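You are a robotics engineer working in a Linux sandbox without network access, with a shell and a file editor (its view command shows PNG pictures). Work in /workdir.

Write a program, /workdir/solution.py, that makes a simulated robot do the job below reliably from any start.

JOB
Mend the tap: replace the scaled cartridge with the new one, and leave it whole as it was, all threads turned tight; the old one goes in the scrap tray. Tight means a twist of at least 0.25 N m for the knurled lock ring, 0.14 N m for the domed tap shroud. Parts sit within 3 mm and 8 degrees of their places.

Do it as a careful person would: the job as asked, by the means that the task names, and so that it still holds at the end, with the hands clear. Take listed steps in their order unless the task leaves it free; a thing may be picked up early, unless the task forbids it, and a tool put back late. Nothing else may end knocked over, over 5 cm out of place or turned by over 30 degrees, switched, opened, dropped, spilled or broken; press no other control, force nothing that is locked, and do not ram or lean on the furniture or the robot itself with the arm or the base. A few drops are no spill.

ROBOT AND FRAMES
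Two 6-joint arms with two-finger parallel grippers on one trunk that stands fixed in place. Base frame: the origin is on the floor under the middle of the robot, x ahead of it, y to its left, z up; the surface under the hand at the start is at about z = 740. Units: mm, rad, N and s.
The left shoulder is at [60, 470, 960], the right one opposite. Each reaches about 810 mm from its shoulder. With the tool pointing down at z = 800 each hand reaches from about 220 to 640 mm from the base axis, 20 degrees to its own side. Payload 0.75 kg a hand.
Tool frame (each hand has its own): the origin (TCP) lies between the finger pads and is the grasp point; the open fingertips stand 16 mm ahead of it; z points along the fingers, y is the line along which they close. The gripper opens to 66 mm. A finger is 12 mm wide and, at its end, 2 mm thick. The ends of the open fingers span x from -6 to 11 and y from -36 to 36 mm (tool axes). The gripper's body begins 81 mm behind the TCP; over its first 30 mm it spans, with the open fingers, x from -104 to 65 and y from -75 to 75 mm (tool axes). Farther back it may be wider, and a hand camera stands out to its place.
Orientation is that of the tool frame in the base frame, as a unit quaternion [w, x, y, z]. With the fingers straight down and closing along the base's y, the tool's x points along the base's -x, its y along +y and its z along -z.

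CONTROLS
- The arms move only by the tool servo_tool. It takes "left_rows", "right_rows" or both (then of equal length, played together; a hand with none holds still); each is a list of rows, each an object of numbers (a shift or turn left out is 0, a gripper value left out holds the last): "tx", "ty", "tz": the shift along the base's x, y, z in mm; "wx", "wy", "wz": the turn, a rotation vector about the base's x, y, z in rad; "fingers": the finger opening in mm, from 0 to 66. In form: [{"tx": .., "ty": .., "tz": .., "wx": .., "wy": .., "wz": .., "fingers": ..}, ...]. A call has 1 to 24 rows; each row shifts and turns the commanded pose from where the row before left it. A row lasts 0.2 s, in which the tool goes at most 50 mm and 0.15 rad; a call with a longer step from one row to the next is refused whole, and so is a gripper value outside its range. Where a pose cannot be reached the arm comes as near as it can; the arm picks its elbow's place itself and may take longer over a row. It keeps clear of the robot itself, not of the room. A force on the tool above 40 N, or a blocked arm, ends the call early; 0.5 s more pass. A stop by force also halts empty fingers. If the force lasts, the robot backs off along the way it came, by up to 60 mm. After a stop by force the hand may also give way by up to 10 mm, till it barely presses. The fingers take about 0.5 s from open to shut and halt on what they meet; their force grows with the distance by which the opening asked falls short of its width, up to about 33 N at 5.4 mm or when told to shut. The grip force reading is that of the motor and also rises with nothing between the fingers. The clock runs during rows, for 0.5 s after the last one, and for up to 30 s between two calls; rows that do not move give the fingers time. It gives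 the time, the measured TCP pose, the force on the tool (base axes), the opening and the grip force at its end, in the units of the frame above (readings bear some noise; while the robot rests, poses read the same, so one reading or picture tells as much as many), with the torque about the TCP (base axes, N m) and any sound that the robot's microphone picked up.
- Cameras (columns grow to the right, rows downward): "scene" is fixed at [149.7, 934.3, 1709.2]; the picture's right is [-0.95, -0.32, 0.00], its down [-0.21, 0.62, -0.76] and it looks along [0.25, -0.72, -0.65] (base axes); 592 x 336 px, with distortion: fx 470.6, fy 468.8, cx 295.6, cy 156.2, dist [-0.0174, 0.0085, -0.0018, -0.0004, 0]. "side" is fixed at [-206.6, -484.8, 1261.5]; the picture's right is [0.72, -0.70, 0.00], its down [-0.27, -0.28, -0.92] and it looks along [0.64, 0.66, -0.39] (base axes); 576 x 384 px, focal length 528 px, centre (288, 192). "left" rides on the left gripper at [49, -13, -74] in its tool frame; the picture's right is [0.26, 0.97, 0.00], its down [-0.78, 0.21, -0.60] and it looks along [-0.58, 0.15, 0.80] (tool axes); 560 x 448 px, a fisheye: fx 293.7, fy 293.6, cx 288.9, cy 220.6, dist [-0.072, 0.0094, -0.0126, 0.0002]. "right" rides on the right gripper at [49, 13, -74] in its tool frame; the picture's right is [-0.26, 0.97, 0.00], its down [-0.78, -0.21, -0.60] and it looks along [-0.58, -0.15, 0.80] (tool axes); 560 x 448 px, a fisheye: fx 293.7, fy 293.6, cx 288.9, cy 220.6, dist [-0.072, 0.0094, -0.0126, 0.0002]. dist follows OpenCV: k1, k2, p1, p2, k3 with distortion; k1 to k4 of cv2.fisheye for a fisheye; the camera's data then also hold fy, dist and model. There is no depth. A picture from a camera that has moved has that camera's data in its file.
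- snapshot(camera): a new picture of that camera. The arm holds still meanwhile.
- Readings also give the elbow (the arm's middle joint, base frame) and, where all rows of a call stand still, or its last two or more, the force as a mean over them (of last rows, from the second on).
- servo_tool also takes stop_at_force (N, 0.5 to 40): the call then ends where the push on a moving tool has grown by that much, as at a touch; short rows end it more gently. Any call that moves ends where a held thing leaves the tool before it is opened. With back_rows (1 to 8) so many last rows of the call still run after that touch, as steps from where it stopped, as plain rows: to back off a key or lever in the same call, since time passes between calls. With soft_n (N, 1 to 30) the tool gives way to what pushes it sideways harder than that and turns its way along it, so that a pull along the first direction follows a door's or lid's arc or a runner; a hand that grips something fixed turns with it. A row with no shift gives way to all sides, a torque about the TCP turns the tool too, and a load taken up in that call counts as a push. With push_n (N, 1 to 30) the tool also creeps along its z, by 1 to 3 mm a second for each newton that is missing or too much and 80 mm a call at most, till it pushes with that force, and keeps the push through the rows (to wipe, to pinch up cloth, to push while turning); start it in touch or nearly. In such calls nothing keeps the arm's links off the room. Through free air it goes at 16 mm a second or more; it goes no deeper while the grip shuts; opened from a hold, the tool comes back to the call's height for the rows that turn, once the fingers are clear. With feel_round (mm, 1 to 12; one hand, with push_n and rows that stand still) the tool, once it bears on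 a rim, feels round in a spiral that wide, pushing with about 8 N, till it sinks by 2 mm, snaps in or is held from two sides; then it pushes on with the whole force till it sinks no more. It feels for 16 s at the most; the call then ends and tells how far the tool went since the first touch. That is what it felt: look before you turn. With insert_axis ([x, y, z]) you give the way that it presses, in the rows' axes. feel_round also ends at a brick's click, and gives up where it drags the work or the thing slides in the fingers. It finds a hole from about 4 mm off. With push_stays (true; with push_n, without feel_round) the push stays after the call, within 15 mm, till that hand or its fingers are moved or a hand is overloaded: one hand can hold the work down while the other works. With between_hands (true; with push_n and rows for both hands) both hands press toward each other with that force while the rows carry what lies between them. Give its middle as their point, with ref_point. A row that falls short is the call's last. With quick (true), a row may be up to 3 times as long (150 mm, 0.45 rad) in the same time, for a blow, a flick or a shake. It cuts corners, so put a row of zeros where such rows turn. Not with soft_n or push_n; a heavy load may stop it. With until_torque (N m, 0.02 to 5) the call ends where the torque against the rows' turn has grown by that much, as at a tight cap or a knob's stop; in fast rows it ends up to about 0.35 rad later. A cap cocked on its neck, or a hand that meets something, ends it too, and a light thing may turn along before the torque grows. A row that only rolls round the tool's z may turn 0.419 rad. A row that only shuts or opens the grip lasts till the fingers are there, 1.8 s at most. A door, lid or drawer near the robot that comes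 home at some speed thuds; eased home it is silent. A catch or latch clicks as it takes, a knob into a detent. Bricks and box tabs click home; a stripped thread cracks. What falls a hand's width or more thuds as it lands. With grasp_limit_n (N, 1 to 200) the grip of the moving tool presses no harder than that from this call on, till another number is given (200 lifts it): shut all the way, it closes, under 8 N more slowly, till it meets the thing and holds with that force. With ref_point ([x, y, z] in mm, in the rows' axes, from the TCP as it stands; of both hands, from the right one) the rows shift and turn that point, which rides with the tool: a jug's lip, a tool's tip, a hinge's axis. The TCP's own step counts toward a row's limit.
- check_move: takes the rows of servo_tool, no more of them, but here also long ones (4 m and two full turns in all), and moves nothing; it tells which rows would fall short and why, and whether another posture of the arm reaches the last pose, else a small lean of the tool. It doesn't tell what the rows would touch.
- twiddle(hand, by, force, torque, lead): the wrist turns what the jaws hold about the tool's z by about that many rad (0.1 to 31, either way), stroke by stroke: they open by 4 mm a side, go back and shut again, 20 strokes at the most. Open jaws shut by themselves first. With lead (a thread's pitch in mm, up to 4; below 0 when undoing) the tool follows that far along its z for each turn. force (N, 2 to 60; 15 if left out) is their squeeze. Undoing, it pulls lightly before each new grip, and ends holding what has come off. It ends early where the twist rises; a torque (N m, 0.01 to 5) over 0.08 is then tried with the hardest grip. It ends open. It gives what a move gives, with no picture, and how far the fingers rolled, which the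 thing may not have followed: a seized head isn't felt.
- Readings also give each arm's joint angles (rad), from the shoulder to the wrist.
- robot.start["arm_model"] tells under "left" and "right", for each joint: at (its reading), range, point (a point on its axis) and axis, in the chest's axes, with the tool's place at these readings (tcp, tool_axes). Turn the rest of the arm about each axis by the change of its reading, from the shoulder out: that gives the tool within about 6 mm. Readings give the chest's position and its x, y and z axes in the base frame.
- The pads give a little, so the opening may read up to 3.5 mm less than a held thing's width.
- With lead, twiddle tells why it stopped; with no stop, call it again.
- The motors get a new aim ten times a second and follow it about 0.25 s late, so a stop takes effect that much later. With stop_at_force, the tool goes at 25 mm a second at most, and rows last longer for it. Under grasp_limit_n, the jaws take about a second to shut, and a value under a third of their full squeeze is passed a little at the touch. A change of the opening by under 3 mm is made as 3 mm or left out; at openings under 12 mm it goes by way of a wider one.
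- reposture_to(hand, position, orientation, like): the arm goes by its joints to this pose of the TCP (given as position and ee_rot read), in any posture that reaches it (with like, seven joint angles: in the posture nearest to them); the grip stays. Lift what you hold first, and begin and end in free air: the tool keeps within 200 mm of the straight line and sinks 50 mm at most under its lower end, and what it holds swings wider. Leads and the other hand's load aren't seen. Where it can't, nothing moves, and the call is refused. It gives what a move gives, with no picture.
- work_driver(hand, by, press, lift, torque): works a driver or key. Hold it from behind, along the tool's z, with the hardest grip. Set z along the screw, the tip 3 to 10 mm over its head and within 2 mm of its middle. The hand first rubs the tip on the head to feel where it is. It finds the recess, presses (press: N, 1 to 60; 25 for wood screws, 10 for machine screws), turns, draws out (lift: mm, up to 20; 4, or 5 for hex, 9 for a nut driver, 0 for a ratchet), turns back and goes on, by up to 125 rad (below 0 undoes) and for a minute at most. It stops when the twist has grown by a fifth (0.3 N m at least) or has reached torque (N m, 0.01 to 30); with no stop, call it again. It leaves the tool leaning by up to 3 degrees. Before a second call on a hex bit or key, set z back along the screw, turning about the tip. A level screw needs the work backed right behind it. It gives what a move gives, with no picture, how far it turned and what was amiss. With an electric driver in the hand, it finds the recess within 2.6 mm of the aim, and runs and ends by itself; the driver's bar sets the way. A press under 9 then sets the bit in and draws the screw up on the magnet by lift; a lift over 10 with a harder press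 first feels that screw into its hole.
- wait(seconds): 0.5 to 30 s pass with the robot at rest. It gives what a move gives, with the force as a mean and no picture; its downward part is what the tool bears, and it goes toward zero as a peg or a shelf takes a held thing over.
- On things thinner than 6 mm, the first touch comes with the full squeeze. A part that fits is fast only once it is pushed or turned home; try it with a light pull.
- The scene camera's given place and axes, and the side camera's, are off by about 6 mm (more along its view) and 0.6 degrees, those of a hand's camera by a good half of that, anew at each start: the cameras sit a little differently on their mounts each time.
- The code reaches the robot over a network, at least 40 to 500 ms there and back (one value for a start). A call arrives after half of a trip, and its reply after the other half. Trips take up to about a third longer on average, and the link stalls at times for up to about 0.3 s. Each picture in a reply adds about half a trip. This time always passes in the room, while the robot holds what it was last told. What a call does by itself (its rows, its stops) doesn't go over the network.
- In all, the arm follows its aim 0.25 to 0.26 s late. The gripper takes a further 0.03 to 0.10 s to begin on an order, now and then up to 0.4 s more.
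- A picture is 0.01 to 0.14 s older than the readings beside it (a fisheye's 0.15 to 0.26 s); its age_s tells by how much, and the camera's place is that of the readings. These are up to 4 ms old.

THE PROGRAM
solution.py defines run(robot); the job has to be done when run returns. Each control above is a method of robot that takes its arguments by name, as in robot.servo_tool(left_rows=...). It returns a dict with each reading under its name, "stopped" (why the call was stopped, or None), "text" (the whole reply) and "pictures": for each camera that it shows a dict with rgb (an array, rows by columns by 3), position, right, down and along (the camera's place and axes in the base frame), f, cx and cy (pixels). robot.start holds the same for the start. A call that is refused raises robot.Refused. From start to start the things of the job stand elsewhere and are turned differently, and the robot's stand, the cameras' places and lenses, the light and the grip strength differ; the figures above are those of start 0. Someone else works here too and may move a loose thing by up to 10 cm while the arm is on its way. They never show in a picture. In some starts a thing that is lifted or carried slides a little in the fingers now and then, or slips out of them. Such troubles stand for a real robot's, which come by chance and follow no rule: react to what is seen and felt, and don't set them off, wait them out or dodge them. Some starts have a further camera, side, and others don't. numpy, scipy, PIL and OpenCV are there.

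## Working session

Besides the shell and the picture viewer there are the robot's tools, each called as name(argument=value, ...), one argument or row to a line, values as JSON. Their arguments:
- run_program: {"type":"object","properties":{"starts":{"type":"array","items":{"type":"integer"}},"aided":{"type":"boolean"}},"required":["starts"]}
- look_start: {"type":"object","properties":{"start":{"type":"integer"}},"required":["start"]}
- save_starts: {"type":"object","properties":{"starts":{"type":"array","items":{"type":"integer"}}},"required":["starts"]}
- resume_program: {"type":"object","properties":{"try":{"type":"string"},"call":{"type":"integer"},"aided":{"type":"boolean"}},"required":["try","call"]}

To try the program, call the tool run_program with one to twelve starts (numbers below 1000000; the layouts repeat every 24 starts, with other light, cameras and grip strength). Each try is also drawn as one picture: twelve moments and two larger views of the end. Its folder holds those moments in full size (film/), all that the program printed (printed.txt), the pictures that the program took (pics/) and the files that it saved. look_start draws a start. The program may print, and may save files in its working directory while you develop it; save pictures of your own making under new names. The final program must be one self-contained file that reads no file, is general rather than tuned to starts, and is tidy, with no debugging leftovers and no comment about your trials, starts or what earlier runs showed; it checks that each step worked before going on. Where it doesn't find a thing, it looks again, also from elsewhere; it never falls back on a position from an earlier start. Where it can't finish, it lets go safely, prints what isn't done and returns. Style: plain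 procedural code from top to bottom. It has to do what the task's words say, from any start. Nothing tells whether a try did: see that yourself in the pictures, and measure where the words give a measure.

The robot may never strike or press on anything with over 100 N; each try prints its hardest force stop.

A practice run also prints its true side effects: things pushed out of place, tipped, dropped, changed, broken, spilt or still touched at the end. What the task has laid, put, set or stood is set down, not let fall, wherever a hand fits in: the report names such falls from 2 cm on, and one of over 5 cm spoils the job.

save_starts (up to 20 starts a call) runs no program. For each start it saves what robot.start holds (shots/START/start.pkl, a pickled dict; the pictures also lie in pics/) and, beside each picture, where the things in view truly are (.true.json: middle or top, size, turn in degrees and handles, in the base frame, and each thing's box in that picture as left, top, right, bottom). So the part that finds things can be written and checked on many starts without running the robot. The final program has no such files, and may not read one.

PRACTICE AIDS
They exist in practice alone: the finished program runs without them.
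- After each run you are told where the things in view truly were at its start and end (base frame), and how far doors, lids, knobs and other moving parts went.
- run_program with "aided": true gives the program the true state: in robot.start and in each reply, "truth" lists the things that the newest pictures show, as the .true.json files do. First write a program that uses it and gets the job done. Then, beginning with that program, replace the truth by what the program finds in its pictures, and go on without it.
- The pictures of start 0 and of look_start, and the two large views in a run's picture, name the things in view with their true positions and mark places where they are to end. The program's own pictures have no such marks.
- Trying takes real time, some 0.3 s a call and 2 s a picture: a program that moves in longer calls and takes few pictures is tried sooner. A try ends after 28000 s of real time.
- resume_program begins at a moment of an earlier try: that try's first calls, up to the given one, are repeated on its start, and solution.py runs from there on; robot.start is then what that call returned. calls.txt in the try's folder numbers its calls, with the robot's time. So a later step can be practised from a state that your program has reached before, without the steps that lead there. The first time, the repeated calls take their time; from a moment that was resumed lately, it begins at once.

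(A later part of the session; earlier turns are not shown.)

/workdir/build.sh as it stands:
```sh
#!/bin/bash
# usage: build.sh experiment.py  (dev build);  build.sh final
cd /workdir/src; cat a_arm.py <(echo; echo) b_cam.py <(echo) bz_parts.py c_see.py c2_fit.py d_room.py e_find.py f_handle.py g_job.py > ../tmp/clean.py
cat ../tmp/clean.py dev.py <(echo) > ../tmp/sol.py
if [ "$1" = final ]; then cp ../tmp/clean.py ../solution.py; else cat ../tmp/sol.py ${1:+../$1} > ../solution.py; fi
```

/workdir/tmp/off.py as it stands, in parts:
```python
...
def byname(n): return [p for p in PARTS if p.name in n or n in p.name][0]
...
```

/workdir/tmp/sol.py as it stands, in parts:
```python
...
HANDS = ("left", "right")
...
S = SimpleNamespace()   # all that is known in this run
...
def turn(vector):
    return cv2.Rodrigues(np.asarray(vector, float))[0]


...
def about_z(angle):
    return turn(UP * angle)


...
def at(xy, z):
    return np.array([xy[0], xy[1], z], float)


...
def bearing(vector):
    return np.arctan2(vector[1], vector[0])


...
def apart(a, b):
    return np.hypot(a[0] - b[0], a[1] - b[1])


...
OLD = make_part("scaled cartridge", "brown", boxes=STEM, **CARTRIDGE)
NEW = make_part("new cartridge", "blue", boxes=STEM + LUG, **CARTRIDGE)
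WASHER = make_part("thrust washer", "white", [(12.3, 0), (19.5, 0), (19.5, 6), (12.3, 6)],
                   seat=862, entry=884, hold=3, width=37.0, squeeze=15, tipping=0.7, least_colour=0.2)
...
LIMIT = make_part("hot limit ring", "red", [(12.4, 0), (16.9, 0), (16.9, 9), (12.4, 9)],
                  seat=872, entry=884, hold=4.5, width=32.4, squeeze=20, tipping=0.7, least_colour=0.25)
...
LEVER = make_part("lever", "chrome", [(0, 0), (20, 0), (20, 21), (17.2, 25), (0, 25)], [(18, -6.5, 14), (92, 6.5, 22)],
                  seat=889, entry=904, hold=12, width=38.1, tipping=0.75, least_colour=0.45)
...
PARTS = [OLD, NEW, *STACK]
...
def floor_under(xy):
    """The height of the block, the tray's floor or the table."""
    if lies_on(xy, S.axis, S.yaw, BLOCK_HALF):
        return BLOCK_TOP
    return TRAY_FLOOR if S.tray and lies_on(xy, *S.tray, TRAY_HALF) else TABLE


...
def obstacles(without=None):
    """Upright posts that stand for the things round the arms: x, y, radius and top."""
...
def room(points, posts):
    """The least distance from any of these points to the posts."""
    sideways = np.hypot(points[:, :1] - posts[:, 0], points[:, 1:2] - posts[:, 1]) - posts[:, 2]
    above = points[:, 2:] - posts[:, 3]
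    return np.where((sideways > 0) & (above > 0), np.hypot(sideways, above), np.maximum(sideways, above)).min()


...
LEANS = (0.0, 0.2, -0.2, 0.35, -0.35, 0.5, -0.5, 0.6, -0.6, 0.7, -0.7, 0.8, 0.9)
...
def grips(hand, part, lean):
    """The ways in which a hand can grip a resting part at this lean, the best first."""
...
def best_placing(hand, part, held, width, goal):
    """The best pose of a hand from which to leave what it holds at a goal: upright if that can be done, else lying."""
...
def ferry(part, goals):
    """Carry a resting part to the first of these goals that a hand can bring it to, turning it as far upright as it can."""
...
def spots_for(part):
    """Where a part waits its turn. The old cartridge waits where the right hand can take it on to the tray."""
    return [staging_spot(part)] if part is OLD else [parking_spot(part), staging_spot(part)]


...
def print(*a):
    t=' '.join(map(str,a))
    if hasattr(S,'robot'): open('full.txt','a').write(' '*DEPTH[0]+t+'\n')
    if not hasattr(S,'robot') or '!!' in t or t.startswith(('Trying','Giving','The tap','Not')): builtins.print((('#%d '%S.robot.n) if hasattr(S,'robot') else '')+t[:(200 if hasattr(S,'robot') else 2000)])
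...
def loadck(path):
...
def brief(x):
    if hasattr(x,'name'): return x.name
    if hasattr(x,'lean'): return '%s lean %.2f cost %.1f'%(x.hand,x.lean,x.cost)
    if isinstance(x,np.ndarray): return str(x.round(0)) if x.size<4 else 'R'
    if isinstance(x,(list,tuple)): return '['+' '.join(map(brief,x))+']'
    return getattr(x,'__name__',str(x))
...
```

```bash
cd /workdir && cat src/g_job.py src/dev.py; cat tmp/fdrop_base.py tmp/f1.py
```

```text
# ---------------------------------------------------------------- work at the tap, all with the left hand
STROKE = 2.4          # the wrist rolls this far to either side when it turns a thread
TIGHT = {LOCK.name: 0.38, SHROUD.name: 0.26}     # N m beyond the wrist's own friction


def roll_left():
    """How far the left hand is rolled out of the plane of its arm."""
    return joints("left")[5]


def pose_for(part, z, axes):
    """The pose of the tool at which the held part is on the tap's axis, at this height and with these axes."""
    R = axes @ part.held[1].T
    return at(S.axis, z) - R @ part.held[0], R


def reach_onto_tap(part, R):
    """Bring the open fingers round a part that is on the tap."""
    use("left")
    part.p, part.R = at(S.axis, part.p[2]), about_z(bearing(part.R[:, 0]))
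    p = grip_pose(part, UP * part.hold, R)
    above = at(p, max(935, clear_of(part, p, R)[2]))
    travel("left", above, R)
    set_fingers("left", opening_for(part.width))
    trim("left", above, R, across=1.5, along=3, angle=0.03)
    move("left", p + UP * 2, R, step=12)


def grip_on_tap(part, R):
    trim("left", grip_pose(part, UP * part.hold, R), R)
    close_on("left", part, part.width)


def unscrew(part):
    """Turn a part anticlockwise, stroke by stroke and under a light pull, till it follows the pull."""
    R = hand_axes("left", S.axis, -STROKE)
    reach_onto_tap(part, R)
    for _ in range(8):
        grip_on_tap(part, R)
        p = tool("left")[0]
        move("left", p + UP * 7, step=4, rest=2, free=False)
        spin("left", 2 * STROKE, rest=2)
        if tool("left")[0][2] > p[2] + 2.5:
            move("left", p + UP * 16, step=4, rest=2, free=False)
            if tool("left")[0][2] > p[2] + 10:
                return
        let_go("left", part.width)
        part.p[2] = min(part.p[2] + 0.76 * part.pitch, max(part.p[2], part.seat + 3 * part.pitch))
        spin("left", -2 * STROKE)
    raise Trouble("the %s does not come unscrewed" % part.name)


def draw_off(part):
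    """Draw the gripped part straight up off the tap, pulling harder step by step."""
    axes = about_z(bearing((tool("left")[1] @ part.held[1])[:, 0]))
    for lift in (12, 20, 28, 36):
        z = in_hand("left")[2]
        move("left", *pose_for(part, min(z + lift, max(z, part.entry) + lift), axes), step=4, rest=2, free=False)
        if in_hand("left")[2] > part.entry + 3:
            move("left", *pose_for(part, max(part.clear, part.p[2]), axes), step=12)
            return
    let_go("left", part.gripped)
    raise Trouble("the %s does not come off" % part.name)


def spots_for(part):
    """Where a part waits its turn. The old cartridge waits where the right hand can take it on to the tray."""
    return [staging_spot(part)] if part is OLD else [parking_spot(part), staging_spot(part)]


def take_off(part):
    if part.place != "tap":
        return
    if tilt_of(part.R) > 0.12 or apart(part.p, S.axis) > 3:
        return ferry(part, spots_for(part))
    if part.pitch:
        unscrew(part)
    else:
        R = about_z(wrap(bearing(part.R[:, 0]), np.pi) if part is LEVER else S.yaw) @ DOWN
        reach_onto_tap(part, R)
        grip_on_tap(part, R)
    part.place, S.load["left"] = "hand", part
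    draw_off(part)
    set_down("left", spots_for(part)[0])


def scrap(part):
    """Bring a part into the tray, which is looked for anew before and after each move."""
    take_off(part)
    for _ in range(4):
        see_tray()
        if lies_on(middle_of(part, part.p, part.R), *S.tray, TRAY_HALF - 12):
            return
        ferry(part, [at(S.tray[0], TRAY_FLOOR), staging_spot(part)])
    raise Trouble("the %s is not in the tray" % part.name)


def see_tray():
    use("right")
    set_fingers("right", OPEN)
    views = []
    for x, y, roll in [(380, -130, -0.4), (400, -250, 0.5), (430, 0, -1.5), *LOOKOUTS["right"]]:
        travel("right", at((x, y), 1000), hand_axes("right", (x, y), roll))
        views.append(look("right"))
        found = find_tray(views)
        if found and len(views) > 1:
            S.tray = found
            return
    raise Trouble("the scrap tray cannot be found")


def fitting_axes(part, held):
    """The axes that a held part is to have on the tap."""
    if part in (NEW, LEVER):
        return about_z(S.yaw + np.pi)
    return about_z(bearing((hand_axes("left", S.axis, 0.7) @ held[1])[:, 0]))


def fetch(part):
    """Take a part straight from above, in a way that suits the tap. If need be, first stand it upright within reach."""
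    for _ in range(5):
        if tilt_of(part.R) < 0.08 and grips("left", part, 0.0):
            if part is NEW and not found_near(part, part.p, 9):
                raise Trouble("the %s is not where it was" % part.name)
            choices = []
            for grip in grips("left", part, 0.0):
                R = fitting_axes(part, grip.held) @ grip.held[1].T
                choices.append((grip.cost + 2 * strain("left", at(S.axis, 880), R), grip))
            cost, grip = min(choices, key=lambda choice: choice[0], default=(np.inf, None))
            if np.isfinite(cost):
                return pick_up(part, grip)
        ferry(part, spots_for(part))
    raise Trouble("the %s cannot be stood upright" % part.name)


def line_up(part, nudge):
    """Hold a part just over where it starts to fit, as it is seen to lie in the hand. Gives the pose for its seat."""
    for z, across in ((part.clear - 4, 1.5), (part.entry + 5, 0.6)):
        p, R = pose_for(part, z, fitting_axes(part, part.held))
        move("left", p, R, step=8)
        trim("left", p, R, part.held[0], across=across, along=2)
        see_load("left")
        if part.held[1][2, 2] > -np.cos(0.2):
            raise Trouble("the %s has turned in the fingers" % part.name)
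    p, R = pose_for(part, part.seat, fitting_axes(part, part.held))
    p = p + at(nudge, 0)
    trim("left", p + UP * (part.entry + 5 - part.seat), R, part.held[0], along=2)
    return p, R


def sink(part, p, R):
    """Lower a lined-up part in short steps, which never press it hard. Tells whether it went down as far as it should.

    Only the cartridge needs more: a wiggle for its lug and a growing push for its seal.
    """
    resting = 3 * part.pitch
    efforts = [(0, 0), (6, 0), (9, 0.06), (9, -0.06), (15, 0), (21, 0), (26, 0), (31, 0)]
    for force, wiggle in efforts if part is NEW else efforts[:1]:
        for _ in range(9):
            height = in_hand("left")[2] - part.seat
            bear("left", p + UP * max(height - 8, resting - 5), about_z(wiggle) @ R, force)
            if in_hand("left")[2] - part.seat > height - 1:
                break
        if not 0.7 < part.p[2] - part.seat < 14:
            break
    return part.p[2] < part.seat + resting + (6 if part is LEVER else 3)


def lower_onto_tap(part):
    travel("left", *pose_for(part, part.clear, fitting_axes(part, part.held)))
    for nudge in ((0, 0), (0, 0), (1.2, 0), (-1.2, 0), (0, 1.2), (0, -1.2)):
        if sink(part, *line_up(part, nudge)):
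            let_go("left", part.gripped)
            part.p, part.R, part.place = at(S.axis, part.seat + 3 * part.pitch), fitting_axes(part, part.held), "tap"
            return
        draw_off(part)
    raise Trouble("the %s does not go onto the tap" % part.name)


def screw_on(part):
    """Turn a part clockwise, stroke by stroke and at first under a light push, till it is tight."""
    R = hand_axes("left", S.axis, STROKE)
    turned, idle = 0.0, []
    for _ in range(8):
        spin("left", STROKE - roll_left())
        grip_on_tap(part, R)
        if turned < 7:
            move("left", tool("left")[0] - UP * 5, step=3, free=False)
        start = roll_left()
        while roll_left() > 0.3 - STROKE:
            if not spin("left", -min(1.3, roll_left() + STROKE), step=0.06, rest=2, until_torque=0.15):
                idle.append(S.reading["left_moment"][2])
                continue
            friction = np.clip(np.median(idle) if idle else 0.15, 0.05, 0.25)
            for _ in range(12):
                if S.reading["left_moment"][2] - friction > TIGHT[part.name]:
                    return let_go("left", part.width)
                spin("left", -0.03 * part.pitch, step=0.02, rest=2)
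        turned += start - roll_left()
        let_go("left", part.width)
        part.p[2] = max(part.seat, part.p[2] - part.pitch * (start - roll_left()) / (2 * np.pi))
    raise Trouble("the %s does not come tight" % part.name)


def press_home(part):
    """Press on the top of a part with the shut fingertips, harder and harder, till it snaps in or bears a firm push."""
    R = about_z(S.yaw) @ DOWN
    p = at(S.axis, part.seat + part.height + TIP) - R @ [PAD_X, 0, 0]
    travel("left", p + UP * 30, R)
    set_fingers("left", 0, grasp_limit_n=15)
    trim("left", p + UP * 15, R, np.array([PAD_X, 0, TIP]), across=1.0, along=3)
    move("left", p + UP * 2, R, step=4, free=False)
    for force in range(0, 37, 6):
        if S.snapped or bear("left", p, R, force):
            break
    relax("left")
    move("left", p + UP * 30, R, step=12)


def sits(part, slack=2.2):
    """Whether a part was last seen straight on the tap, the right way round and no more than this above its seat."""
    turned = abs(wrap(bearing(part.R[:, 0]) - S.yaw - np.pi)) if part in (NEW, LEVER) else 0
    return (part.place == "tap" and part.p[2] < part.seat + slack and apart(part.p, S.axis) < 2.2
            and tilt_of(part.R) < 0.1 and turned < 0.12)


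def put_on(part):
    if not sits(part, {NEW.name: 9, LEVER.name: 6}.get(part.name, 2.2 + 3 * part.pitch)):
        take_off(part)
        fetch(part)
        S.snapped = False
        lower_onto_tap(part)
    elif part.pitch:
        reach_onto_tap(part, hand_axes("left", S.axis, STROKE))
    if part.pitch:
        screw_on(part)
    move("left", clear_of(part, *tool("left")), step=15)
    if part in (NEW, LEVER):
        press_home(part)
    if not found_on_tap(part):
        raise Trouble("the %s is not on the tap" % part.name)
    if not sits(part) or part is LEVER and not S.snapped:
        take_off(part)
        raise Trouble("the %s did not sit right" % part.name)


# ---------------------------------------------------------------- the job
def survey_poses(hand, rows):
    side = -SIDE[hand]
    return [(np.array([x, side * y, z], float), hand_axes(hand, (x, side * y), side * roll, lean)) for x, y, z, roll, lean in rows]


def survey_for(what, find, rounds):
    """Survey with the left hand, round after round, till a thing is found."""
    for rows in rounds:
        survey("left", survey_poses("left", rows))
        found = find()
        if found is not None:
            return found
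    raise Trouble("%s cannot be found" % what)


def measure_tap(near):
    finish_survey("left")
    return find_tap(S.views, near)


def get_bearings():
    """Measure both arms, and find the tap, the tray and the new cartridge."""
    for hand in HANDS:
        set_fingers(hand, OPEN)
    move("right", HOME["right"], hand_axes("right", HOME["right"]))
    block = survey_for("the tap", lambda: find_block(S.views), [
        [(380, 260, 1050, 0.3, 0), (380, 170, 1050, 0.3, 0), (400, 70, 1030, 0.1, 0.1), (430, 140, 1000, -0.7, 0)],
        [(420, 220, 1020, -1.5, 0), (450, 300, 1020, -0.8, 0), (400, 120, 1020, 1.2, 0)]])
    S.axis, yaw = survey_for("the tap's axis", lambda: measure_tap(block), [
        [(*block, 965, roll, 0) for roll in (-0.5, 0.7, 2.0)]
        + [(420, 330, 960, 1.0, 0), (370, 400, 880, 0, 0), (400, 440, 880, -1.2, 0.25)],
        [(400, 400, 990, 0, 0)] + [(*block, 990, roll, 0) for roll in (-2.2, -1.2, 0.1, 1.4)]])
    close = [view for view in S.views if apart(view.p, S.axis) < 100]
    S.yaw = max((yaw, yaw + np.pi), key=lambda yaw: evidence(LEVER, close, at(S.axis, LEVER.seat), about_z(yaw + np.pi), 2)[0, 0])
    move("left", HOME["left"], hand_axes("left", HOME["left"]))
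    survey("right", survey_poses("right", [(360, 170, 1040, 0.3, 0), (380, 70, 1030, 0.1, 0.1), (430, 140, 1000, -0.7, 0),
                                           (430, 120, 950, 0.8, 0), (440, 130, 950, 2.0, 0), (440, 110, 900, 0, 0.3),
                                           (360, 100, 880, -0.3, 0), (380, 300, 880, -1.2, 0.25)]))
    finish_survey("right")
    move("right", HOME["right"], hand_axes("right", HOME["right"]))
    for part in PARTS:
        part.p, part.R, part.place = at(S.axis, part.seat), about_z(S.yaw + np.pi), "lost" if part is NEW else "tap"
    S.tray = find_tray(S.views)
    if not S.tray:
        see_tray()
    NEW.p = at([*sightings(NEW, S.views, S.axis), S.axis][0], TABLE)
    S.views.clear()
    S.ties.clear()
    search(NEW)


def free_hand(hand):
    """Put down whatever a hand still holds, or else open it, and draw it back."""
    relax(hand)
    part, (p, R) = S.load[hand], tool(hand)
    at_tap = apart(p, S.axis) < 30 and p[2] < 975
    if part is not None and width_of(hand) > 3 and (not at_tap or abs(width_of(hand) - part.gripped) < 3):
        part.gripped = width_of(hand)
        if at_tap:
            draw_off(part)
        set_down(hand, spots_for(part)[0] if hand == "left" else staging_spot(part))
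    else:
        if part is not None:
            part.p, part.place = p + R @ part.held[0], "lost"
        let_go(hand, width_of(hand) if part is None else part.gripped)
        move(hand, p - R[:, 2] * np.clip(1000 - p[2], 0, 70), R, step=12, free=False)


def persist(step, part):
    """Do a step; after a mishap free the hand, find the part again, and go on from how things then stand."""
    trouble = None
    for _ in range(7):
        try:
            if trouble:
                free_hand(S.working)
                search(part)
            return step(part)
        except Trouble as new:
            trouble = new
            print("Trying again: %s." % trouble)
    raise trouble


def withdraw():
    """Put down what is still held and take the hand out of the way."""
    for step in (free_hand, stow):
        try:
            step(S.working)
        except Trouble as trouble:
            print("While withdrawing: %s." % trouble)


def run(robot):
    steps = [(take_off, part) for part in [*STACK[::-1], OLD]] + [(scrap, OLD)] + [(put_on, part) for part in [NEW, *STACK]]
    begin(robot)
    try:
        get_bearings()
    except Trouble as trouble:
        print("Nothing is done: %s." % trouble)
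        return
    try:
        while steps:
            persist(*steps[0])
            steps.pop(0)
        print("The tap is mended.")
    except Trouble as trouble:
        print("Giving up: %s." % trouble)
    withdraw()
    for step, part in steps:
        print("Not done: %s the %s." % (step.__name__.replace("_", " "), part.name))




# ---- development helpers
import resource, pickle, os, time, sys, builtins, traceback
np.set_printoptions(suppress=True,precision=2,linewidth=200)
LOG=[]; VIEWS=[]; DEPTH=[0]
def print(*a):
    t=' '.join(map(str,a))
    if hasattr(S,'robot'): open('full.txt','a').write(' '*DEPTH[0]+t+'\n')
    if not hasattr(S,'robot') or '!!' in t or t.startswith(('Trying','Giving','The tap','Not')): builtins.print((('#%d '%S.robot.n) if hasattr(S,'robot') else '')+t[:(200 if hasattr(S,'robot') else 2000)])
class Rec:
    def __init__(s,robot,n0=0):
        s.r=robot; s.start=robot.start; s.Refused=robot.Refused; s.n=n0; s.truth={t['name']:t for t in robot.start.get('truth',[]) or [] if 'centre' in t}; s.fresh=set()
    def __getattr__(s,n):
        def f(**k):
            r=getattr(s.r,n)(**k); s.n+=1
            LOG.append((s.n,n,k,{a:b for a,b in r.items() if a!='pictures'}))
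            x=extra(r)
            if x and ('heard' in x or 'stop' in x or 'left the' in x or 'out of reach' in x) and 'until_torque' not in k: print('   ~#%d'%s.n,x[:160])
            if r.get('truth'): s.fresh=set()
            for t in r.get('truth',[]) or []:
                if 'centre' in t: s.truth[t['name']]=t; s.fresh.add(t['name'])
            return r
        return f
def slim(v):
    d=dict(vars(v)); d.pop('rgb',None); d.pop('bare',None); d.pop('maps',None); d['picture']=dict(d['picture']); return d
def fat(d):
    v=make_view(d['picture'],d['p'],d['R']); vars(v).update(d)
    if not hasattr(S,'robot') and not os.environ.get('LEAN'): v.rgb=colours(v)
    return v
_look=look
def look(hand):
    v=_look(hand); f=sys._getframe(1); v.tag=f.f_code.co_name; names=[]
    while f: 
        if 'part' in f.f_locals and hasattr(f.f_locals['part'],'name'): names.append(f.f_locals['part'].name)
        f=f.f_back
    v.part=names[0] if names else ''; v.tag+=' '+v.part; v.i=len(VIEWS)
    v.n=S.robot.n; v.tool=tool(hand); v.truth=dict(S.robot.truth); v.parts={p.name:(p.p.copy(),p.R.copy(),p.place,getattr(p,'held',None)) for p in PARTS if hasattr(p,'p')}; VIEWS.append(slim(v)); return v
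def checkpoint(name):
    d={k:v for k,v in vars(S).items() if k not in('robot','views','ties','reading','parts')}
    d['load']={h:(p.name if p else None) for h,p in getattr(S,'load',{}).items()}; d['parts']=[{k:v for k,v in vars(p).items() if k in('p','R','place','held','gripped')} for p in PARTS]; d['truth']=dict(S.robot.truth)
    d.pop('chart')
    if not os.path.exists('base.pkl'): pickle.dump((S.chart,[]),open('base.pkl','wb'))
    pickle.dump((S.robot.n,d),open('ck_%s.pkl'%name,'wb')); print('CK',name,S.robot.n)
_finish_survey=finish_survey
def finish_survey(hand):
    _finish_survey(hand)
    if hasattr(S,'robot'): pickle.dump((S.chart,[slim(v) for v in S.views]),open('base.pkl','wb'))
def loadck(path):
    c=pickle.load(open(path,'rb')); vars(S).update(c[1]); S.ties={'left':[],'right':[]}
    S.chart,views=pickle.load(open(os.path.dirname(path)+'/base.pkl','rb'))
    for p,d in zip(PARTS,S.parts):
        for k in ('p','R','place','held','gripped'):
            if k in d: setattr(p,k,d[k])
    S.load={h:([p for p in PARTS if p.name==n][0] if n else None) for h,n in S.load.items()}
    if not isinstance(S.tray,tuple): S.tray=(S.tray,S.tray_yaw)
    S.snapped=False
    S.views=[fat(v) for v in views] if not hasattr(S,'light') else []; return c[0]
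def restore(robot,path):
    S.light=1; n=loadck(path); S.robot=Rec(robot,n); S.reading=robot.start; S.robot.truth=S.truth
    if 'left_position' not in S.reading: S.reading=S.robot.wait(seconds=0.5)
def dump():
    pickle.dump(LOG,open('log.pkl','wb')); pickle.dump(VIEWS,open('views.pkl','wb')); pickle.dump(FITS,open('fits.pkl','wb'))
def show(tag,h='left'):
    r=S.reading; p,R=tool(h)
    print('%s #%d'%(tag,S.robot.n),'p',p.round(1),'tilt',np.degrees(R[:2,2]).round(1),'yaw %.1f'%np.degrees(bearing(-R[:,0])),'F',r[h+'_ft_force'],'M',r[h+'_moment'],'w',r[h+'_grip_width'],r[h+'_gripper_force'],extra(r))
def extra(r):
    return ' | '.join(l for l in r.get('text','').split('\n') if not l.startswith(('time','left_','right_','chest','left joints','right joints','truth','stops so far')))[:300]
def truth_of(part):
    """true middle (in the calibrated frame), spin bearing, tilt (deg)"""
    t=[t for t in S.robot.truth.values() if part.name in t['name']]
    if not t or t[0]['name'] not in S.robot.fresh: return None
    t=t[0]; c=np.array(t['centre'],float); yaw=np.radians(t['yaw'])
    if t['tilt']<10:
        if part in(OLD,NEW): c=c-1.5*heading(yaw-np.pi/2)
        if part is LEVER: c=c-36*heading(yaw-np.pi/2)
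    ta=min([(470,135),(520,135),(470,85)],key=lambda a:apart(a,S.axis))
    return at(S.axis,0)+about_z(S.yaw)@(c-[*ta,0]),yaw-np.pi/2+S.yaw,t['tilt']
FITS=[]; LAST=[None]
_convincing=convincing; _made_out=made_out
def made_out(part,fit): return convincing(part,fit,_made_out)
def convincing(part,fit,test=None):
    ok=(test or _convincing)(part,fit); who=sys._getframe(2 if test else 1).f_code.co_name
    if hasattr(S,'robot') and LAST[0] is not fit:
        LAST[0]=fit; m=middle_of(part,fit.p,fit.R); t=truth_of(part); cmp=''
        if t: cmp='| true d %s tilt %s'%((t[0]-m).round(1),t[2])+(' dyaw %.0f'%np.degrees(wrap(t[1]-bearing(fit.R[:,0]))) if len(part.boxes) and t[2]<10 else '')
        print('fit',who,part.name,'v%d'%(len(VIEWS)-1),'OK' if ok else 'NO','e %.2f c %.2f'%(fit.edges,fit.colour),'mid',m.round(1),'tilt %.1f'%np.degrees(tilt_of(fit.R)),'moved',(m-middle_of(part,part.p,part.R)).round(1),cmp)
        FITS.append((who,part.name,len(VIEWS)-1,ok,fit.p.copy(),fit.R.copy(),fit.edges,fit.colour,t))
    return ok
def brief(x):
    if hasattr(x,'name'): return x.name
    if hasattr(x,'lean'): return '%s lean %.2f cost %.1f'%(x.hand,x.lean,x.cost)
    if isinstance(x,np.ndarray): return str(x.round(0)) if x.size<4 else 'R'
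    if isinstance(x,(list,tuple)): return '['+' '.join(map(brief,x))+']'
    return getattr(x,'__name__',str(x))
def traced(name):
    f=globals()[name]
    def g(*a,**k):
        if not hasattr(S,'robot'): return f(*a,**k)
        print('%s(%s) #%d'%(name,', '.join(map(brief,a)),S.robot.n)); DEPTH[0]+=1
        try:
            r=f(*a,**k)
            if name in('sink',): print('->',r,'z-seat %.1f'%(a[0].p[2]-a[0].seat))
            return r
        finally: DEPTH[0]-=1
    g.__name__=name; globals()[name]=g
for _n in 'take_off scrap put_on ferry pick_up set_down search found_near unscrew draw_off sink screw_on press_home free_hand'.split(): traced(_n)
_persist=persist; NSTEP=[0]
def persist(step,part):
    checkpoint('s%d'%NSTEP[0]); NSTEP[0]+=1; return _persist(step,part)
_run=run
def guarded(f):
    t=time.process_time()
    try: f()
    except Trouble as e: print('!! TROUBLE',e)
    except Exception:
        builtins.print(traceback.format_exc()[-900:])
    finally:
        print('cpu %.0f calls %d views %d mem %d'%(time.process_time()-t,S.robot.n,len(VIEWS),resource.getrusage(0).ru_maxrss/1000)); dump()
def run(robot): guarded(lambda:_run(Rec(robot)))
STEPS=[(take_off, part) for part in [*STACK[::-1], OLD]] + [(scrap, OLD)] + [(put_on, part) for part in [NEW, *STACK]]
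def resume(robot,run,k,last=13):
    restore(robot,'/workdir/runs/%s/ck_s%d.pkl'%(run,k)); NSTEP[0]=k
    def f():
        for s in STEPS[k:last]: persist(*s)
        stow(S.working)
    guarded(f)
def drop_once(part,rng,lean=None,where=None):
    fetch(part); hand='left'
    a=at(part.p,0); b=at(S.axis,0); xy=where if where is not None else a+(b-a)*rng.uniform(0.1,0.6)
    lean=rng.uniform(0,0.8) if lean is None else lean
    R=hand_axes(hand,xy,rng.uniform(-1.5,1.5),lean); p=at(xy,rng.uniform(870,930))
    p,R=within_reach(hand,p,R); travel(hand,p,R); in_hand(hand); set_fingers(hand,OPEN); S.reading=S.robot.wait(seconds=2)
    raise Trouble('dropped on purpose')
def cycle(part,rng,**k):
    n0=S.robot.n; print('=== DROP',part.name)
    try: drop_once(part,rng,**k)
    except Trouble as e: print('!! ',e)
    def back(part):
        if part is OLD: return scrap(part)
        take_off(part); fetch(part); set_down('left',spots_for(part)[0])
    try:
        free_hand(S.working); search(part); t=truth_of(part)
        print('!! found',part.name,middle_of(part,part.p,part.R).round(),'tilt %.0f'%np.degrees(tilt_of(part.R)),'true',t and (t[0].round(),t[2]))
        _persist(back,part); t=truth_of(part); print('!! recovered',part.name,S.robot.n-n0,t and t[2]); return True
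    except Trouble as e:
        print('!! FAILED',part.name,e); withdraw(); return False
def drops(robot,run,k,seed,parts):
    restore(robot,'/workdir/runs/%s/ck_s%d.pkl'%(run,k)); rng=np.random.default_rng(seed)
    def f():
        bad=set()
        for i,part in enumerate(parts):
            if part.name in bad: continue
            checkpoint('d%d'%i)
            if not cycle(part,rng): bad.add(part.name)
    guarded(f)
def drop_once(part,rng,lean=None,where=None):
    fetch(part); hand='left'
    a=at(part.p,0); b=at(S.axis,0); xy=where if where is not None else a+(b-a)*rng.uniform(0.1,0.6)
    lean=rng.uniform(0,0.8) if lean is None else lean
    R=hand_axes(hand,xy,rng.uniform(-1.5,1.5),lean); p=at(xy,rng.uniform(870,930))
    p,R=within_reach(hand,p,R); travel(hand,p,R); in_hand(hand); set_fingers(hand,OPEN); S.reading=S.robot.wait(seconds=2)
    raise Trouble('dropped on purpose')
def cycle(part,rng,**k):
    n0=S.robot.n; print('=== DROP',part.name)
    try: drop_once(part,rng,**k)
    except Trouble as e: print('!! ',e)
    def back(part):
        if part is OLD: return scrap(part)
        take_off(part); fetch(part); set_down('left',spots_for(part)[0])
    try:
        free_hand(S.working); search(part); t=truth_of(part)
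        print('!! found',part.name,middle_of(part,part.p,part.R).round(),'tilt %.0f'%np.degrees(tilt_of(part.R)),'true',t and (t[0].round(),t[2]))
        _persist(back,part); t=truth_of(part); print('!! recovered',part.name,S.robot.n-n0,t and t[2]); return True
    except Trouble as e:
        print('!! FAILED',part.name,e); withdraw(); return False
def drops(robot,run,k,seed,parts):
    restore(robot,'/workdir/runs/%s/ck_s%d.pkl'%(run,k)); rng=np.random.default_rng(seed)
    def f():
        bad=set()
        for i,part in enumerate(parts):
            if part.name in bad: continue
            checkpoint('d%d'%i)
            if not cycle(part,rng): bad.add(part.name)
    guarded(f)
def run(robot): drops(robot,'028_start59',7,1,[NEW,LOCK,SHROUD,NEW,LOCK,SHROUD,LEVER,LIMIT,WASHER])
```

```bash
cd /workdir && ls runs/030_start59 && cat runs/030_start59/printed.txt | head -60 && grep -n "DROP lever" -A40 runs/030_start59/full.txt | head -80; cat tmp/t11.py | head -60; cat tmp/ed.py
```

```text
base.pkl
calls.txt
ck_d0.pkl
ck_d1.pkl
ck_d2.pkl
ck_d3.pkl
ck_d4.pkl
ck_d5.pkl
ck_d6.pkl
ck_d7.pkl
ck_d8.pkl
film
film.png
fits.pkl
full.txt
log.pkl
pics
printed.txt
solution.py
views.pkl
#340 !!  dropped on purpose
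#405 !! found new cartridge [385. 150. 757.] tilt 92 true (array([384., 149., 756.]), 90)
#478 !! recovered new cartridge 162 0
#498 !!  dropped on purpose
#567 !! found lock ring [355. 269. 763.] tilt 90 true (array([355., 269., 763.]), 90)
#626 !! recovered lock ring 148 0
#644 !!  dropped on purpose
#721 !! found shroud [689. 318. 767.] tilt 90 true (array([690., 319., 767.]), 90)
#814 !! recovered shroud 188 0
#839 !!  dropped on purpose
#872 !! found new cartridge [559. 409. 757.] tilt 91 true (array([560., 409., 757.]), 90)
#933 !! recovered new cartridge 119 0
#956 !!  dropped on purpose
#1021 !! found lock ring [339.  91. 755.] tilt 179 true (array([340.,  91., 754.]), 180)
#1146 !! recovered lock ring 213 0
#1161 !!  dropped on purpose
#1238 !! found shroud [402. 512. 770.] tilt 115 true (array([402., 513., 769.]), 114)
#1329 !! recovered shroud 183 0
#1353 !!  dropped on purpose
#1421 !! found lever [462. 244. 752.] tilt 178 true (array([454., 279., 752.]), 180)
#1421 Trying again: no hand can take hold of the lever.
#1435 Trying again: no hand can take hold of the lever.
#1449 Trying again: no hand can take hold of the lever.
#1463 Trying again: no hand can take hold of the lever.
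#1477 Trying again: no hand can take hold of the lever.
#1491 Trying again: no hand can take hold of the lever.
#1506 Trying again: no hand can take hold of the lever.
#1506 !! FAILED lever no hand can take hold of the lever
#1525 !!  dropped on purpose
#1592 !! found hot limit ring [445. 358. 749.] tilt 15 true (array([445., 358., 749.]), 15)
#1643 !! recovered hot limit ring 131 0
#1660 !!  dropped on purpose
#1728 !! found thrust washer [555. 299. 743.] tilt 0 true (array([468., 281., 912.]), 35)
#1778 !! recovered thrust washer 135 180
242:=== DROP lever
243-pick_up(lever, left lean 0.00 cost 0.0) #1329
244- fit locate lever v179 OK e 0.54 c 0.77 mid [451.8 560.6 752.5] tilt 0.0 moved [ 0.3 -0.3 -0. ] | true d [-0.9 -0.  -0.5] tilt 0 dyaw -1
245-   ~#1352 heard: thud
246-!!  dropped on purpose
247-free_hand(left) #1353
248- set_down(left, [450. 560. 740.]) #1354
249-  fit see_load lever v180 NO e 0.02 c 0.00 mid [448.  559.2 777.4] tilt 0.4 moved [-0.1 -0.1 -0.1] | true d [   6.1 -279.8  -25.4] tilt 180
250-  fit locate lever v181 NO e 0.02 c 0.00 mid [463.7 573.9 752.5] tilt 0.0 moved [11.5 13.5 -0. ] | true d [  -9.6 -294.5   -0.5] tilt 180
251-  search(lever) #1367
252-   found_near(lever, [452. 560. 752.]) #1367
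253-    fit found_near lever v184 NO e 0.07 c 0.01 mid [430.2 515.2 752.4] tilt 174.0 moved [-22.  -45.2  -0.1] | true d [  23.8 -235.8   -0.4] tilt 180
254-   found_near(lever, [462 244]) #1400
255-    fit found_near lever v193 OK e 0.62 c 0.92 mid [461.7 244.1 751.8] tilt 178.1 moved [   9.4 -316.3   -0.7] | true d [-7.6 35.3  0.2] tilt 180
256-search(lever) #1410
257- found_near(lever, [462. 244. 752.]) #1410
258-  fit found_near lever v196 OK e 0.62 c 0.93 mid [461.7 244.1 751.7] tilt 178.2 moved [ 0.  -0.1 -0.1] | true d [-7.6 35.3  0.3] tilt 180
259-!! found lever [462. 244. 752.] tilt 178 true (array([454., 279., 752.]), 180)
260-take_off(lever) #1421
261-ferry(lever, [[450. 560. 740.] [350.   0. 740.]]) #1421
262-Trying again: no hand can take hold of the lever.
263-free_hand(left) #1421
264-search(lever) #1425
265- found_near(lever, [462. 244. 752.]) #1425
266-  fit found_near lever v199 OK e 0.61 c 0.93 mid [461.7 244.1 751.9] tilt 178.2 moved [0.  0.  0.2] | true d [-7.6 35.3  0.1] tilt 180
267-take_off(lever) #1435
268-ferry(lever, [[450. 560. 740.] [350.   0. 740.]]) #1435
269-Trying again: no hand can take hold of the lever.
270-free_hand(left) #1435
271-search(lever) #1439
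272- found_near(lever, [462. 244. 752.]) #1439
273-  fit found_near lever v202 OK e 0.62 c 0.92 mid [461.7 244.1 751.7] tilt 178.2 moved [ 0.  -0.  -0.2] | true d [-7.6 35.3  0.3] tilt 180
274-take_off(lever) #1449
275-ferry(lever, [[450. 560. 740.] [350.   0. 740.]]) #1449
276-Trying again: no hand can take hold of the lever.
277-free_hand(left) #1449
278-search(lever) #1453
279- found_near(lever, [462. 244. 752.]) #1453
280-  fit found_near lever v205 OK e 0.62 c 0.93 mid [461.8 244.1 751.7] tilt 178.3 moved [0. 0. 0.] | true d [-7.7 35.3  0.3] tilt 180
281-take_off(lever) #1463
282-ferry(lever, [[450. 560. 740.] [350.   0. 740.]]) #1463
from off import *
loadck('/workdir/runs/023_start19/ck_s6.pkl'); S.working='left'
for part in PARTS: print(part.name,part.p,part.place)
t=time.time(); print(parking_spot(SHROUD),staging_spot(OLD),time.time()-t)
def pick_up(part,grip): 
    global G; G=grip
def set_down(hand,goal):
    pl=best_placing(hand,PART,G.held,G.width,goal); a=pl.R@G.held[1][:,2]
    print('   ',PART.name,brief(G),'roll %.1f'%wrap(bearing(grip_axes(PART,G.line,G.lean)[:,1])-np.pi/2-outward(hand,PART.p)),'-> goal',goal,'cost %.1f'%pl.cost,'lean %.2f'%np.arccos(-pl.R[2,2]),'part tilt %.2f'%np.arccos(a[2]),'t %.1f'%(time.time()-t))
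import off; off.pick_up=pick_up; off.set_down=set_down
def rest(part,xy,R): part.R=R; part.p=at(xy,TABLE)-at(R[:2,2]*part.height/2,(part.hull@R[2]).min())
for PART,poses in ((OLD,[None]),(NEW,[None,((330,90),turn([0,1.57,0])),((330,90),turn([0,-1.57,0])),((560,380),turn([0,1.57,0]))]),(SHROUD,[((330,90),turn([0,np.pi,0])),((330,90),turn([1.57,0,0]))]),(LOCK,[((330,90),turn([0,np.pi,0])),((560,380),turn([0,1.57,0]))]),(WASHER,[((330,90),turn([0,1.57,0]))]),(LEVER,[((300,60),turn([np.pi,0,0])),((330,90),stances(LEVER)[110])])):
    keep=PART.p,PART.R
    for pose in poses:
        if pose: rest(PART,*pose)
        t=time.time()
        try: ferry(PART,[at(S.tray,744),staging_spot(PART)] if PART is OLD else spots_for(PART))
        except Trouble as e: print('   ',e,time.time()-t)
    PART.p,PART.R=keep
def ed(f,*pairs):
    p='/workdir/src/'+f; s=open(p).read()
    for a,b in zip(pairs[::2],pairs[1::2]):
        assert s.count(a)==1,(f,s.count(a),a[:70]); s=s.replace(a,b)
    open(p,'w').write(s)
def fn(f,name,new):
    import re
    p='/workdir/src/'+f; s=open(p).read()
    m=re.search(r'^def %s\(.*?(?=^\S|\Z)'%name,s[:],re.S|re.M)
    i=s.index('\ndef %s('%name)+1; m=re.search(r'^\S',s[s.index('\n',i)+1:],re.M); j=s.index('\n',i)+1+m.start() if m else len(s)
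    open(p,'w').write(s[:i]+(new.strip('\n')+'\n\n\n' if new.strip() else '')+s[j:])
```

```bash
cd /workdir && ./build.sh && cat tmp/off.py | head -30 && cat > tmp/t12.py <<'E'
from off import *
loadck('/workdir/runs/030_start59/ck_d7.pkl'); S.working='left'
for part in PARTS: print(part.name,part.p,part.place, np.degrees(bearing(part.R[:,0])))
print(S.axis,S.yaw)
for hand in HANDS:
  for lean in LEANS:
    g=grips(hand,LEVER,lean)
    print(hand,lean,[(round(x.cost,1),[round(best_placing(hand,LEVER,x.held,x.width,goal).cost,1) for goal in spots_for(LEVER)]) for x in g])
E
cd tmp && python3 t12.py
```

```text
# offline helpers on top of the solution library
import sys,pickle,glob,json
sys.path.insert(0,'/workdir/tmp')
exec(open('/workdir/tmp/sol.py').read())
from PIL import Image,ImageDraw
from vis import tile
def loadviews(run):
    return [fat(v) for v in pickle.load(open('/workdir/runs/%s/views.pkl'%run,'rb'))]
def u8(a,g=1.0): return np.clip(a*g,0,255).astype(np.uint8)
def top(v,c,z,half,res,cubic=True):
    g=np.arange(-half,half+1e-6,res); X,Y=np.meshgrid(-g,-g,indexing='ij')
    uv=project(v,np.dstack([X+c[0],Y+c[1],np.full(X.shape,z)])).astype(np.float32)
    return cv2.remap(v.rgb,uv[...,0],uv[...,1],cv2.INTER_CUBIC)
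def side(v,c,z0,z1,half,res):
    # vertical plane through c facing the camera
    d=at(c,0)-at(v.p,0); d/=np.linalg.norm(d); r=np.cross(d,UP)
    U,Z=np.meshgrid(np.arange(-half,half+1e-6,res),np.arange(z1,z0-1e-6,-res))
    uv=project(v,at(c,0)+U[...,None]*r+Z[...,None]*UP).astype(np.float32)
    return cv2.remap(v.rgb,uv[...,0],uv[...,1],cv2.INTER_CUBIC)
def label(im,t):
    im=np.ascontiguousarray(im); cv2.putText(im,str(t),(3,14),cv2.FONT_HERSHEY_SIMPLEX,0.45,(255,255,0),1,cv2.LINE_AA); return im
def raw(run): return pickle.load(open('/workdir/runs/%s/views.pkl'%run,'rb'))
def byname(n): return [p for p in PARTS if p.name in n or n in p.name][0]
def overlay(v,part,p,R,size=300,half=None,draw=True):
    c=project(v,p+R[:,2]*part.height/2); d=np.linalg.norm(v.p-p-R[:,2]*part.height/2)
    half=half or 293*1.5*max(part.radius,part.height/2)/d+6; k=size/2/half
    M=np.float32([[k,0,size/2-k*c[0]],[0,k,size/2-k*c[1]]]); im=cv2.warpAffine(u8(v.rgb),M,(size,size),flags=cv2.INTER_CUBIC)
    if draw:
        for u in project(v,p+outline(part,(v.p-p)@R)[0]@R.T): cv2.circle(im,tuple(np.int32((k*(u-c)+size/2)*16)),14,(255,0,255),-1,cv2.LINE_AA,4)
    return im
scaled cartridge [ 490.92 -131.46  744.  ] table 12.702351361479622
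new cartridge [550.38 400.   740.  ] table -165.47534147477683
thrust washer [451.2  379.44 740.  ] table 167.10447694325097
lock ring [341.81 198.37 740.  ] table -122.41859308432615
hot limit ring [353.57 398.82 740.  ] table 166.1074400061149
shroud [381.05 301.55 740.  ] table -153.75049068115817
lever [461.71 244.47 764.3 ] table 101.88793857099088
[481.01 143.77] 0.014247160236397627
left 0.0 []
left 0.2 []
left -0.2 []
left 0.35 [(np.float64(2.3), [inf, inf])]
left -0.35 []
left 0.5 []
left -0.5 []
left 0.6 []
left -0.6 []
left 0.7 []
left -0.7 []
left 0.8 []
left 0.9 []
right 0.0 []
right 0.2 []
right -0.2 []
right 0.35 []
right -0.35 []
right 0.5 []
right -0.5 []
right 0.6 []
right -0.6 []
right 0.7 []
right -0.7 []
right 0.8 []
right 0.9 []
```

```bash
cd /workdir && cat > tmp/t13.py <<'E'
from off import *
loadck('/workdir/runs/028_start59/ck_s7.pkl'); S.working='left'
def pick_up(part,grip): 
    global G; G=grip
def set_down(hand,goal):
    global PL; PL=best_placing(hand,PART,G.held,G.width,goal)
import off; off.pick_up=pick_up; off.set_down=set_down
def rest(part,xy,R): part.R=R; part.p=at(xy,floor_under(xy))-at(R[:2,2]*part.height/2,(part.hull@R[2]).min())
rng=np.random.default_rng(int(sys.argv[2]))
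PART=byname(sys.argv[1]); N=int(sys.argv[3])
if PART is LEVER: ways=[np.eye(3), turn([np.pi, 0, 0]),turn([0, 0.147, 0]) @ turn([np.pi / 2, 0, 0]),turn([0, 0.147, 0]) @ turn([-np.pi / 2, 0, 0])]
elif PART in (OLD,NEW): ways=[turn([0,np.pi/2,0])]
elif PART in (WASHER,LIMIT): ways=[np.eye(3)]
else: ways=[np.eye(3), turn([np.pi, 0, 0]),turn([0,np.pi/2,0])]
bad=0;n=0; t=time.time()
while n<N:
    xy=S.axis+[rng.uniform(-160,160),rng.uniform(-130,220)]; k=rng.integers(len(ways)); yaw=rng.uniform(0,6.28)
    rest(PART,xy,about_z(yaw)@ways[k])
    if room(PART.p+PART.hull@PART.R.T,np.array([p for p in obstacles(PART) if not(p[2]==14 and apart(p,S.axis)>70)]))<-0.5: continue
    n+=1
    try: ferry(PART,spots_for(PART)); a=PL.R@G.held[1][:,2]; print('ok ',(xy-S.axis).round(),k,'%.1f'%yaw,brief(G),'w',G.width,'tilt after %.2f'%np.arccos(a[2]),'bar z %.2f'%(PL.R@G.held[1][:,0])[2])
    except Trouble as e: bad+=1; print('BAD',(xy-S.axis).round(),k,'%.1f'%yaw,e)
print(bad,n,time.time()-t)
E
cd tmp && (python3 t13.py lever 0 60 > o1.txt & python3 t13.py shroud 0 30 > o2.txt; wait); cat o1.txt; cat o2.txt
```

```text
BAD [ 44. -36.] 1 0.1 no hand can take hold of the lever
BAD [100. 189.] 0 3.8 no hand can take hold of the lever
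BAD [73. 60.] 2 5.1 no hand can take hold of the lever
BAD [ 73. -69.] 0 3.4 no hand can take hold of the lever
ok  [-37. 219.] 2 6.2 left lean 0.35 cost 1.4 w 7.0 tilt after 0.70 bar z -0.31
ok  [59. 98.] 3 2.4 left lean 0.35 cost 1.6 w 7.0 tilt after 0.70 bar z 0.13
ok  [-87.  88.] 1 0.5 left lean -0.50 cost 2.7 w 38.1 tilt after 1.77 bar z 0.75
BAD [106. 145.] 1 5.5 no hand can take hold of the lever
ok  [-16. 149.] 2 0.3 left lean 0.50 cost 2.6 w 7.0 tilt after 0.70 bar z -0.39
ok  [-31. -61.] 0 0.6 left lean 0.00 cost 2.1 w 38.1 tilt after 0.00 bar z 0.00
BAD [141.  -2.] 2 0.7 no hand can take hold of the lever
BAD [ 41. 195.] 1 6.0 no hand can take hold of the lever
ok  [158. 202.] 0 4.8 left lean -0.50 cost 1.6 w 38.1 tilt after 0.00 bar z 0.00
ok  [-27. 127.] 2 5.9 left lean 0.35 cost 2.0 w 7.0 tilt after 0.70 bar z -0.31
BAD [ 150. -125.] 0 6.2 no hand can take hold of the lever
BAD [146. -78.] 3 6.1 no hand can take hold of the lever
ok  [125. 158.] 0 1.5 left lean 0.80 cost 2.8 w 38.1 tilt after 0.00 bar z 0.00
ok  [ 97. 193.] 1 1.7 left lean 0.70 cost 1.5 w 38.1 tilt after 1.72 bar z 0.76
BAD [74. 85.] 3 0.2 no hand can take hold of the lever
BAD [  70. -124.] 0 3.2 no hand can take hold of the lever
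BAD [ 137. -107.] 3 5.3 no hand can take hold of the lever
BAD [124. -51.] 0 1.8 no hand can take hold of the lever
ok  [ 40. 206.] 1 2.3 left lean -0.70 cost 1.8 w 38.1 tilt after 1.57 bar z 0.76
ok  [-30. 188.] 3 0.3 left lean -0.20 cost 1.5 w 7.0 tilt after 0.70 bar z -0.22
BAD [103.  15.] 3 0.1 no hand can take hold of the lever
ok  [ -43. -102.] 3 4.1 left lean 0.20 cost 1.2 w 7.0 tilt after 0.70 bar z -0.22
ok  [-72. 116.] 2 0.8 left lean -0.60 cost 1.7 w 7.0 tilt after 0.70 bar z 0.28
BAD [122.  49.] 2 6.2 no hand can take hold of the lever
BAD [100. 104.] 2 5.8 no hand can take hold of the lever
ok  [ 79. 171.] 3 1.6 left lean -0.35 cost 0.8 w 7.0 tilt after 0.70 bar z 0.13
ok  [ 25. -62.] 3 3.3 left lean 0.20 cost 2.4 w 7.0 tilt after 0.70 bar z 0.03
ok  [-132.  214.] 2 3.6 left lean 0.00 cost 0.6 w 7.0 tilt after 0.70 bar z -0.09
ok  [-158.  140.] 2 3.7 left lean 0.00 cost 1.9 w 7.0 tilt after 0.70 bar z -0.09
BAD [-103.    6.] 3 4.6 no hand can take hold of the lever
BAD [-132.    8.] 0 5.5 no hand can take hold of the lever
ok  [ -9. 189.] 0 5.7 left lean 0.20 cost 1.1 w 38.1 tilt after 0.00 bar z 0.00
BAD [118.  92.] 3 1.0 no hand can take hold of the lever
BAD [-13.  48.] 2 0.6 no hand can take hold of the lever
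BAD [ 25. -61.] 3 5.1 no hand can take hold of the lever
BAD [96. 38.] 0 5.1 no hand can take hold of the lever
BAD [33. 99.] 1 0.4 no hand can take hold of the lever
BAD [107.   4.] 3 2.0 no hand can take hold of the lever
BAD [158. 143.] 0 2.7 no hand can take hold of the lever
BAD [ 121. -100.] 1 4.4 no hand can take hold of the lever
BAD [ 93. 150.] 2 5.0 no hand can take hold of the lever
ok  [-88.  -3.] 1 2.6 left lean -0.50 cost 2.6 w 38.1 tilt after 1.77 bar z 0.75
BAD [ 13. -91.] 3 0.0 no hand can take hold of the lever
ok  [ 78. 168.] 1 0.9 left lean 0.60 cost 3.1 w 38.1 tilt after 1.82 bar z 0.74
ok  [ 65. 157.] 0 5.3 left lean -0.60 cost 1.7 w 38.1 tilt after 0.00 bar z 0.00
ok  [  1. 134.] 2 3.0 left lean 0.00 cost 0.6 w 7.0 tilt after 0.70 bar z -0.09
BAD [116. 116.] 3 1.8 no hand can take hold of the lever
BAD [86. 70.] 3 2.5 no hand can take hold of the lever
ok  [ 59. 158.] 0 5.6 left lean 0.50 cost 1.2 w 38.1 tilt after 0.00 bar z 0.00
ok  [  27. -116.] 0 3.6 right lean 0.50 cost 2.0 w 38.1 tilt after 0.05 bar z 0.05
BAD [104.  56.] 2 5.1 no hand can take hold of the lever
BAD [159.  -7.] 3 2.5 no hand can take hold of the lever
BAD [116.  68.] 1 3.0 no hand can take hold of the lever
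ok  [ 128. -100.] 0 2.1 left lean 0.70 cost 3.0 w 38.1 tilt after 0.00 bar z -0.00
BAD [-104.  106.] 2 2.3 no hand can take hold of the lever
ok  [-54. 200.] 1 3.2 left lean -0.50 cost 1.6 w 38.1 tilt after 1.77 bar z 0.75
34 60 78.2599892616272
ok  [ 44. -36.] 0 0.1 left lean -0.20 cost 2.7 w 52.2 tilt after 0.00 bar z 0.00
ok  [100. 189.] 0 3.8 left lean -0.60 cost 1.4 w 52.2 tilt after 0.00 bar z 0.00
ok  [-159.  170.] 2 0.2 left lean 0.90 cost 1.6 w 52.2 tilt after 0.00 bar z 0.00
ok  [-120.  105.] 1 3.9 left lean 0.80 cost 1.5 w 52.2 tilt after 1.57 bar z -0.98
BAD [59. 98.] 2 2.4 no hand can take hold of the shroud
ok  [-117.  123.] 2 3.3 left lean 0.50 cost 1.2 w 52.2 tilt after 0.30 bar z -0.30
ok  [-87.  88.] 1 0.5 left lean 0.70 cost 1.7 w 52.2 tilt after 1.67 bar z 0.38
ok  [106. 145.] 0 5.5 left lean 0.50 cost 2.5 w 52.2 tilt after 0.00 bar z 0.00
ok  [-16. 149.] 2 0.3 left lean -0.20 cost 1.0 w 52.2 tilt after 1.57 bar z -1.00
ok  [-31. -61.] 0 0.6 left lean 0.00 cost 1.5 w 52.2 tilt after 0.00 bar z 0.00
BAD [141.  -2.] 2 0.7 no hand can take hold of the shroud
ok  [ 41. 195.] 1 6.0 left lean 0.80 cost 1.5 w 52.2 tilt after 1.57 bar z 0.20
ok  [158. 202.] 0 4.8 left lean -0.50 cost 1.5 w 52.2 tilt after 0.05 bar z -0.05
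ok  [-27. 127.] 2 5.9 left lean 0.20 cost 0.6 w 52.2 tilt after 1.57 bar z -1.00
ok  [-123.  125.] 2 5.8 left lean -0.60 cost 2.2 w 52.2 tilt after 0.15 bar z -0.15
BAD [ 150. -125.] 0 6.2 no hand can take hold of the shroud
ok  [146. -78.] 2 6.1 left lean 0.70 cost 2.8 w 52.2 tilt after 1.57 bar z -1.00
ok  [125. 158.] 0 1.5 left lean 0.50 cost 2.5 w 52.2 tilt after 0.00 bar z -0.00
ok  [ 97. 193.] 1 1.7 left lean 0.80 cost 1.5 w 52.2 tilt after 1.57 bar z 0.98
BAD [74. 85.] 2 0.2 no hand can take hold of the shroud
ok  [  70. -124.] 0 3.2 left lean 0.50 cost 2.2 w 52.2 tilt after 0.00 bar z -0.00
ok  [ 137. -107.] 2 5.3 left lean 0.70 cost 2.5 w 52.2 tilt after 1.57 bar z -1.00
BAD [124. -51.] 0 1.8 no hand can take hold of the shroud
ok  [ 40. 206.] 1 2.3 left lean 0.80 cost 1.5 w 52.2 tilt after 1.57 bar z 0.38
ok  [-30. 188.] 2 0.3 left lean 0.80 cost 2.6 w 52.2 tilt after 0.05 bar z -0.05
BAD [103.  15.] 2 0.1 no hand can take hold of the shroud
ok  [ -43. -102.] 2 4.1 left lean 0.60 cost 3.4 w 52.2 tilt after 0.20 bar z -0.19
ok  [-72. 116.] 1 0.8 left lean 0.80 cost 1.6 w 52.2 tilt after 1.57 bar z 1.00
ok  [ 117. -109.] 2 2.4 left lean 0.60 cost 1.9 w 52.2 tilt after 0.20 bar z -0.20
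BAD [122.  49.] 1 6.2 no hand can take hold of the shroud
7 30 262.06543493270874
```

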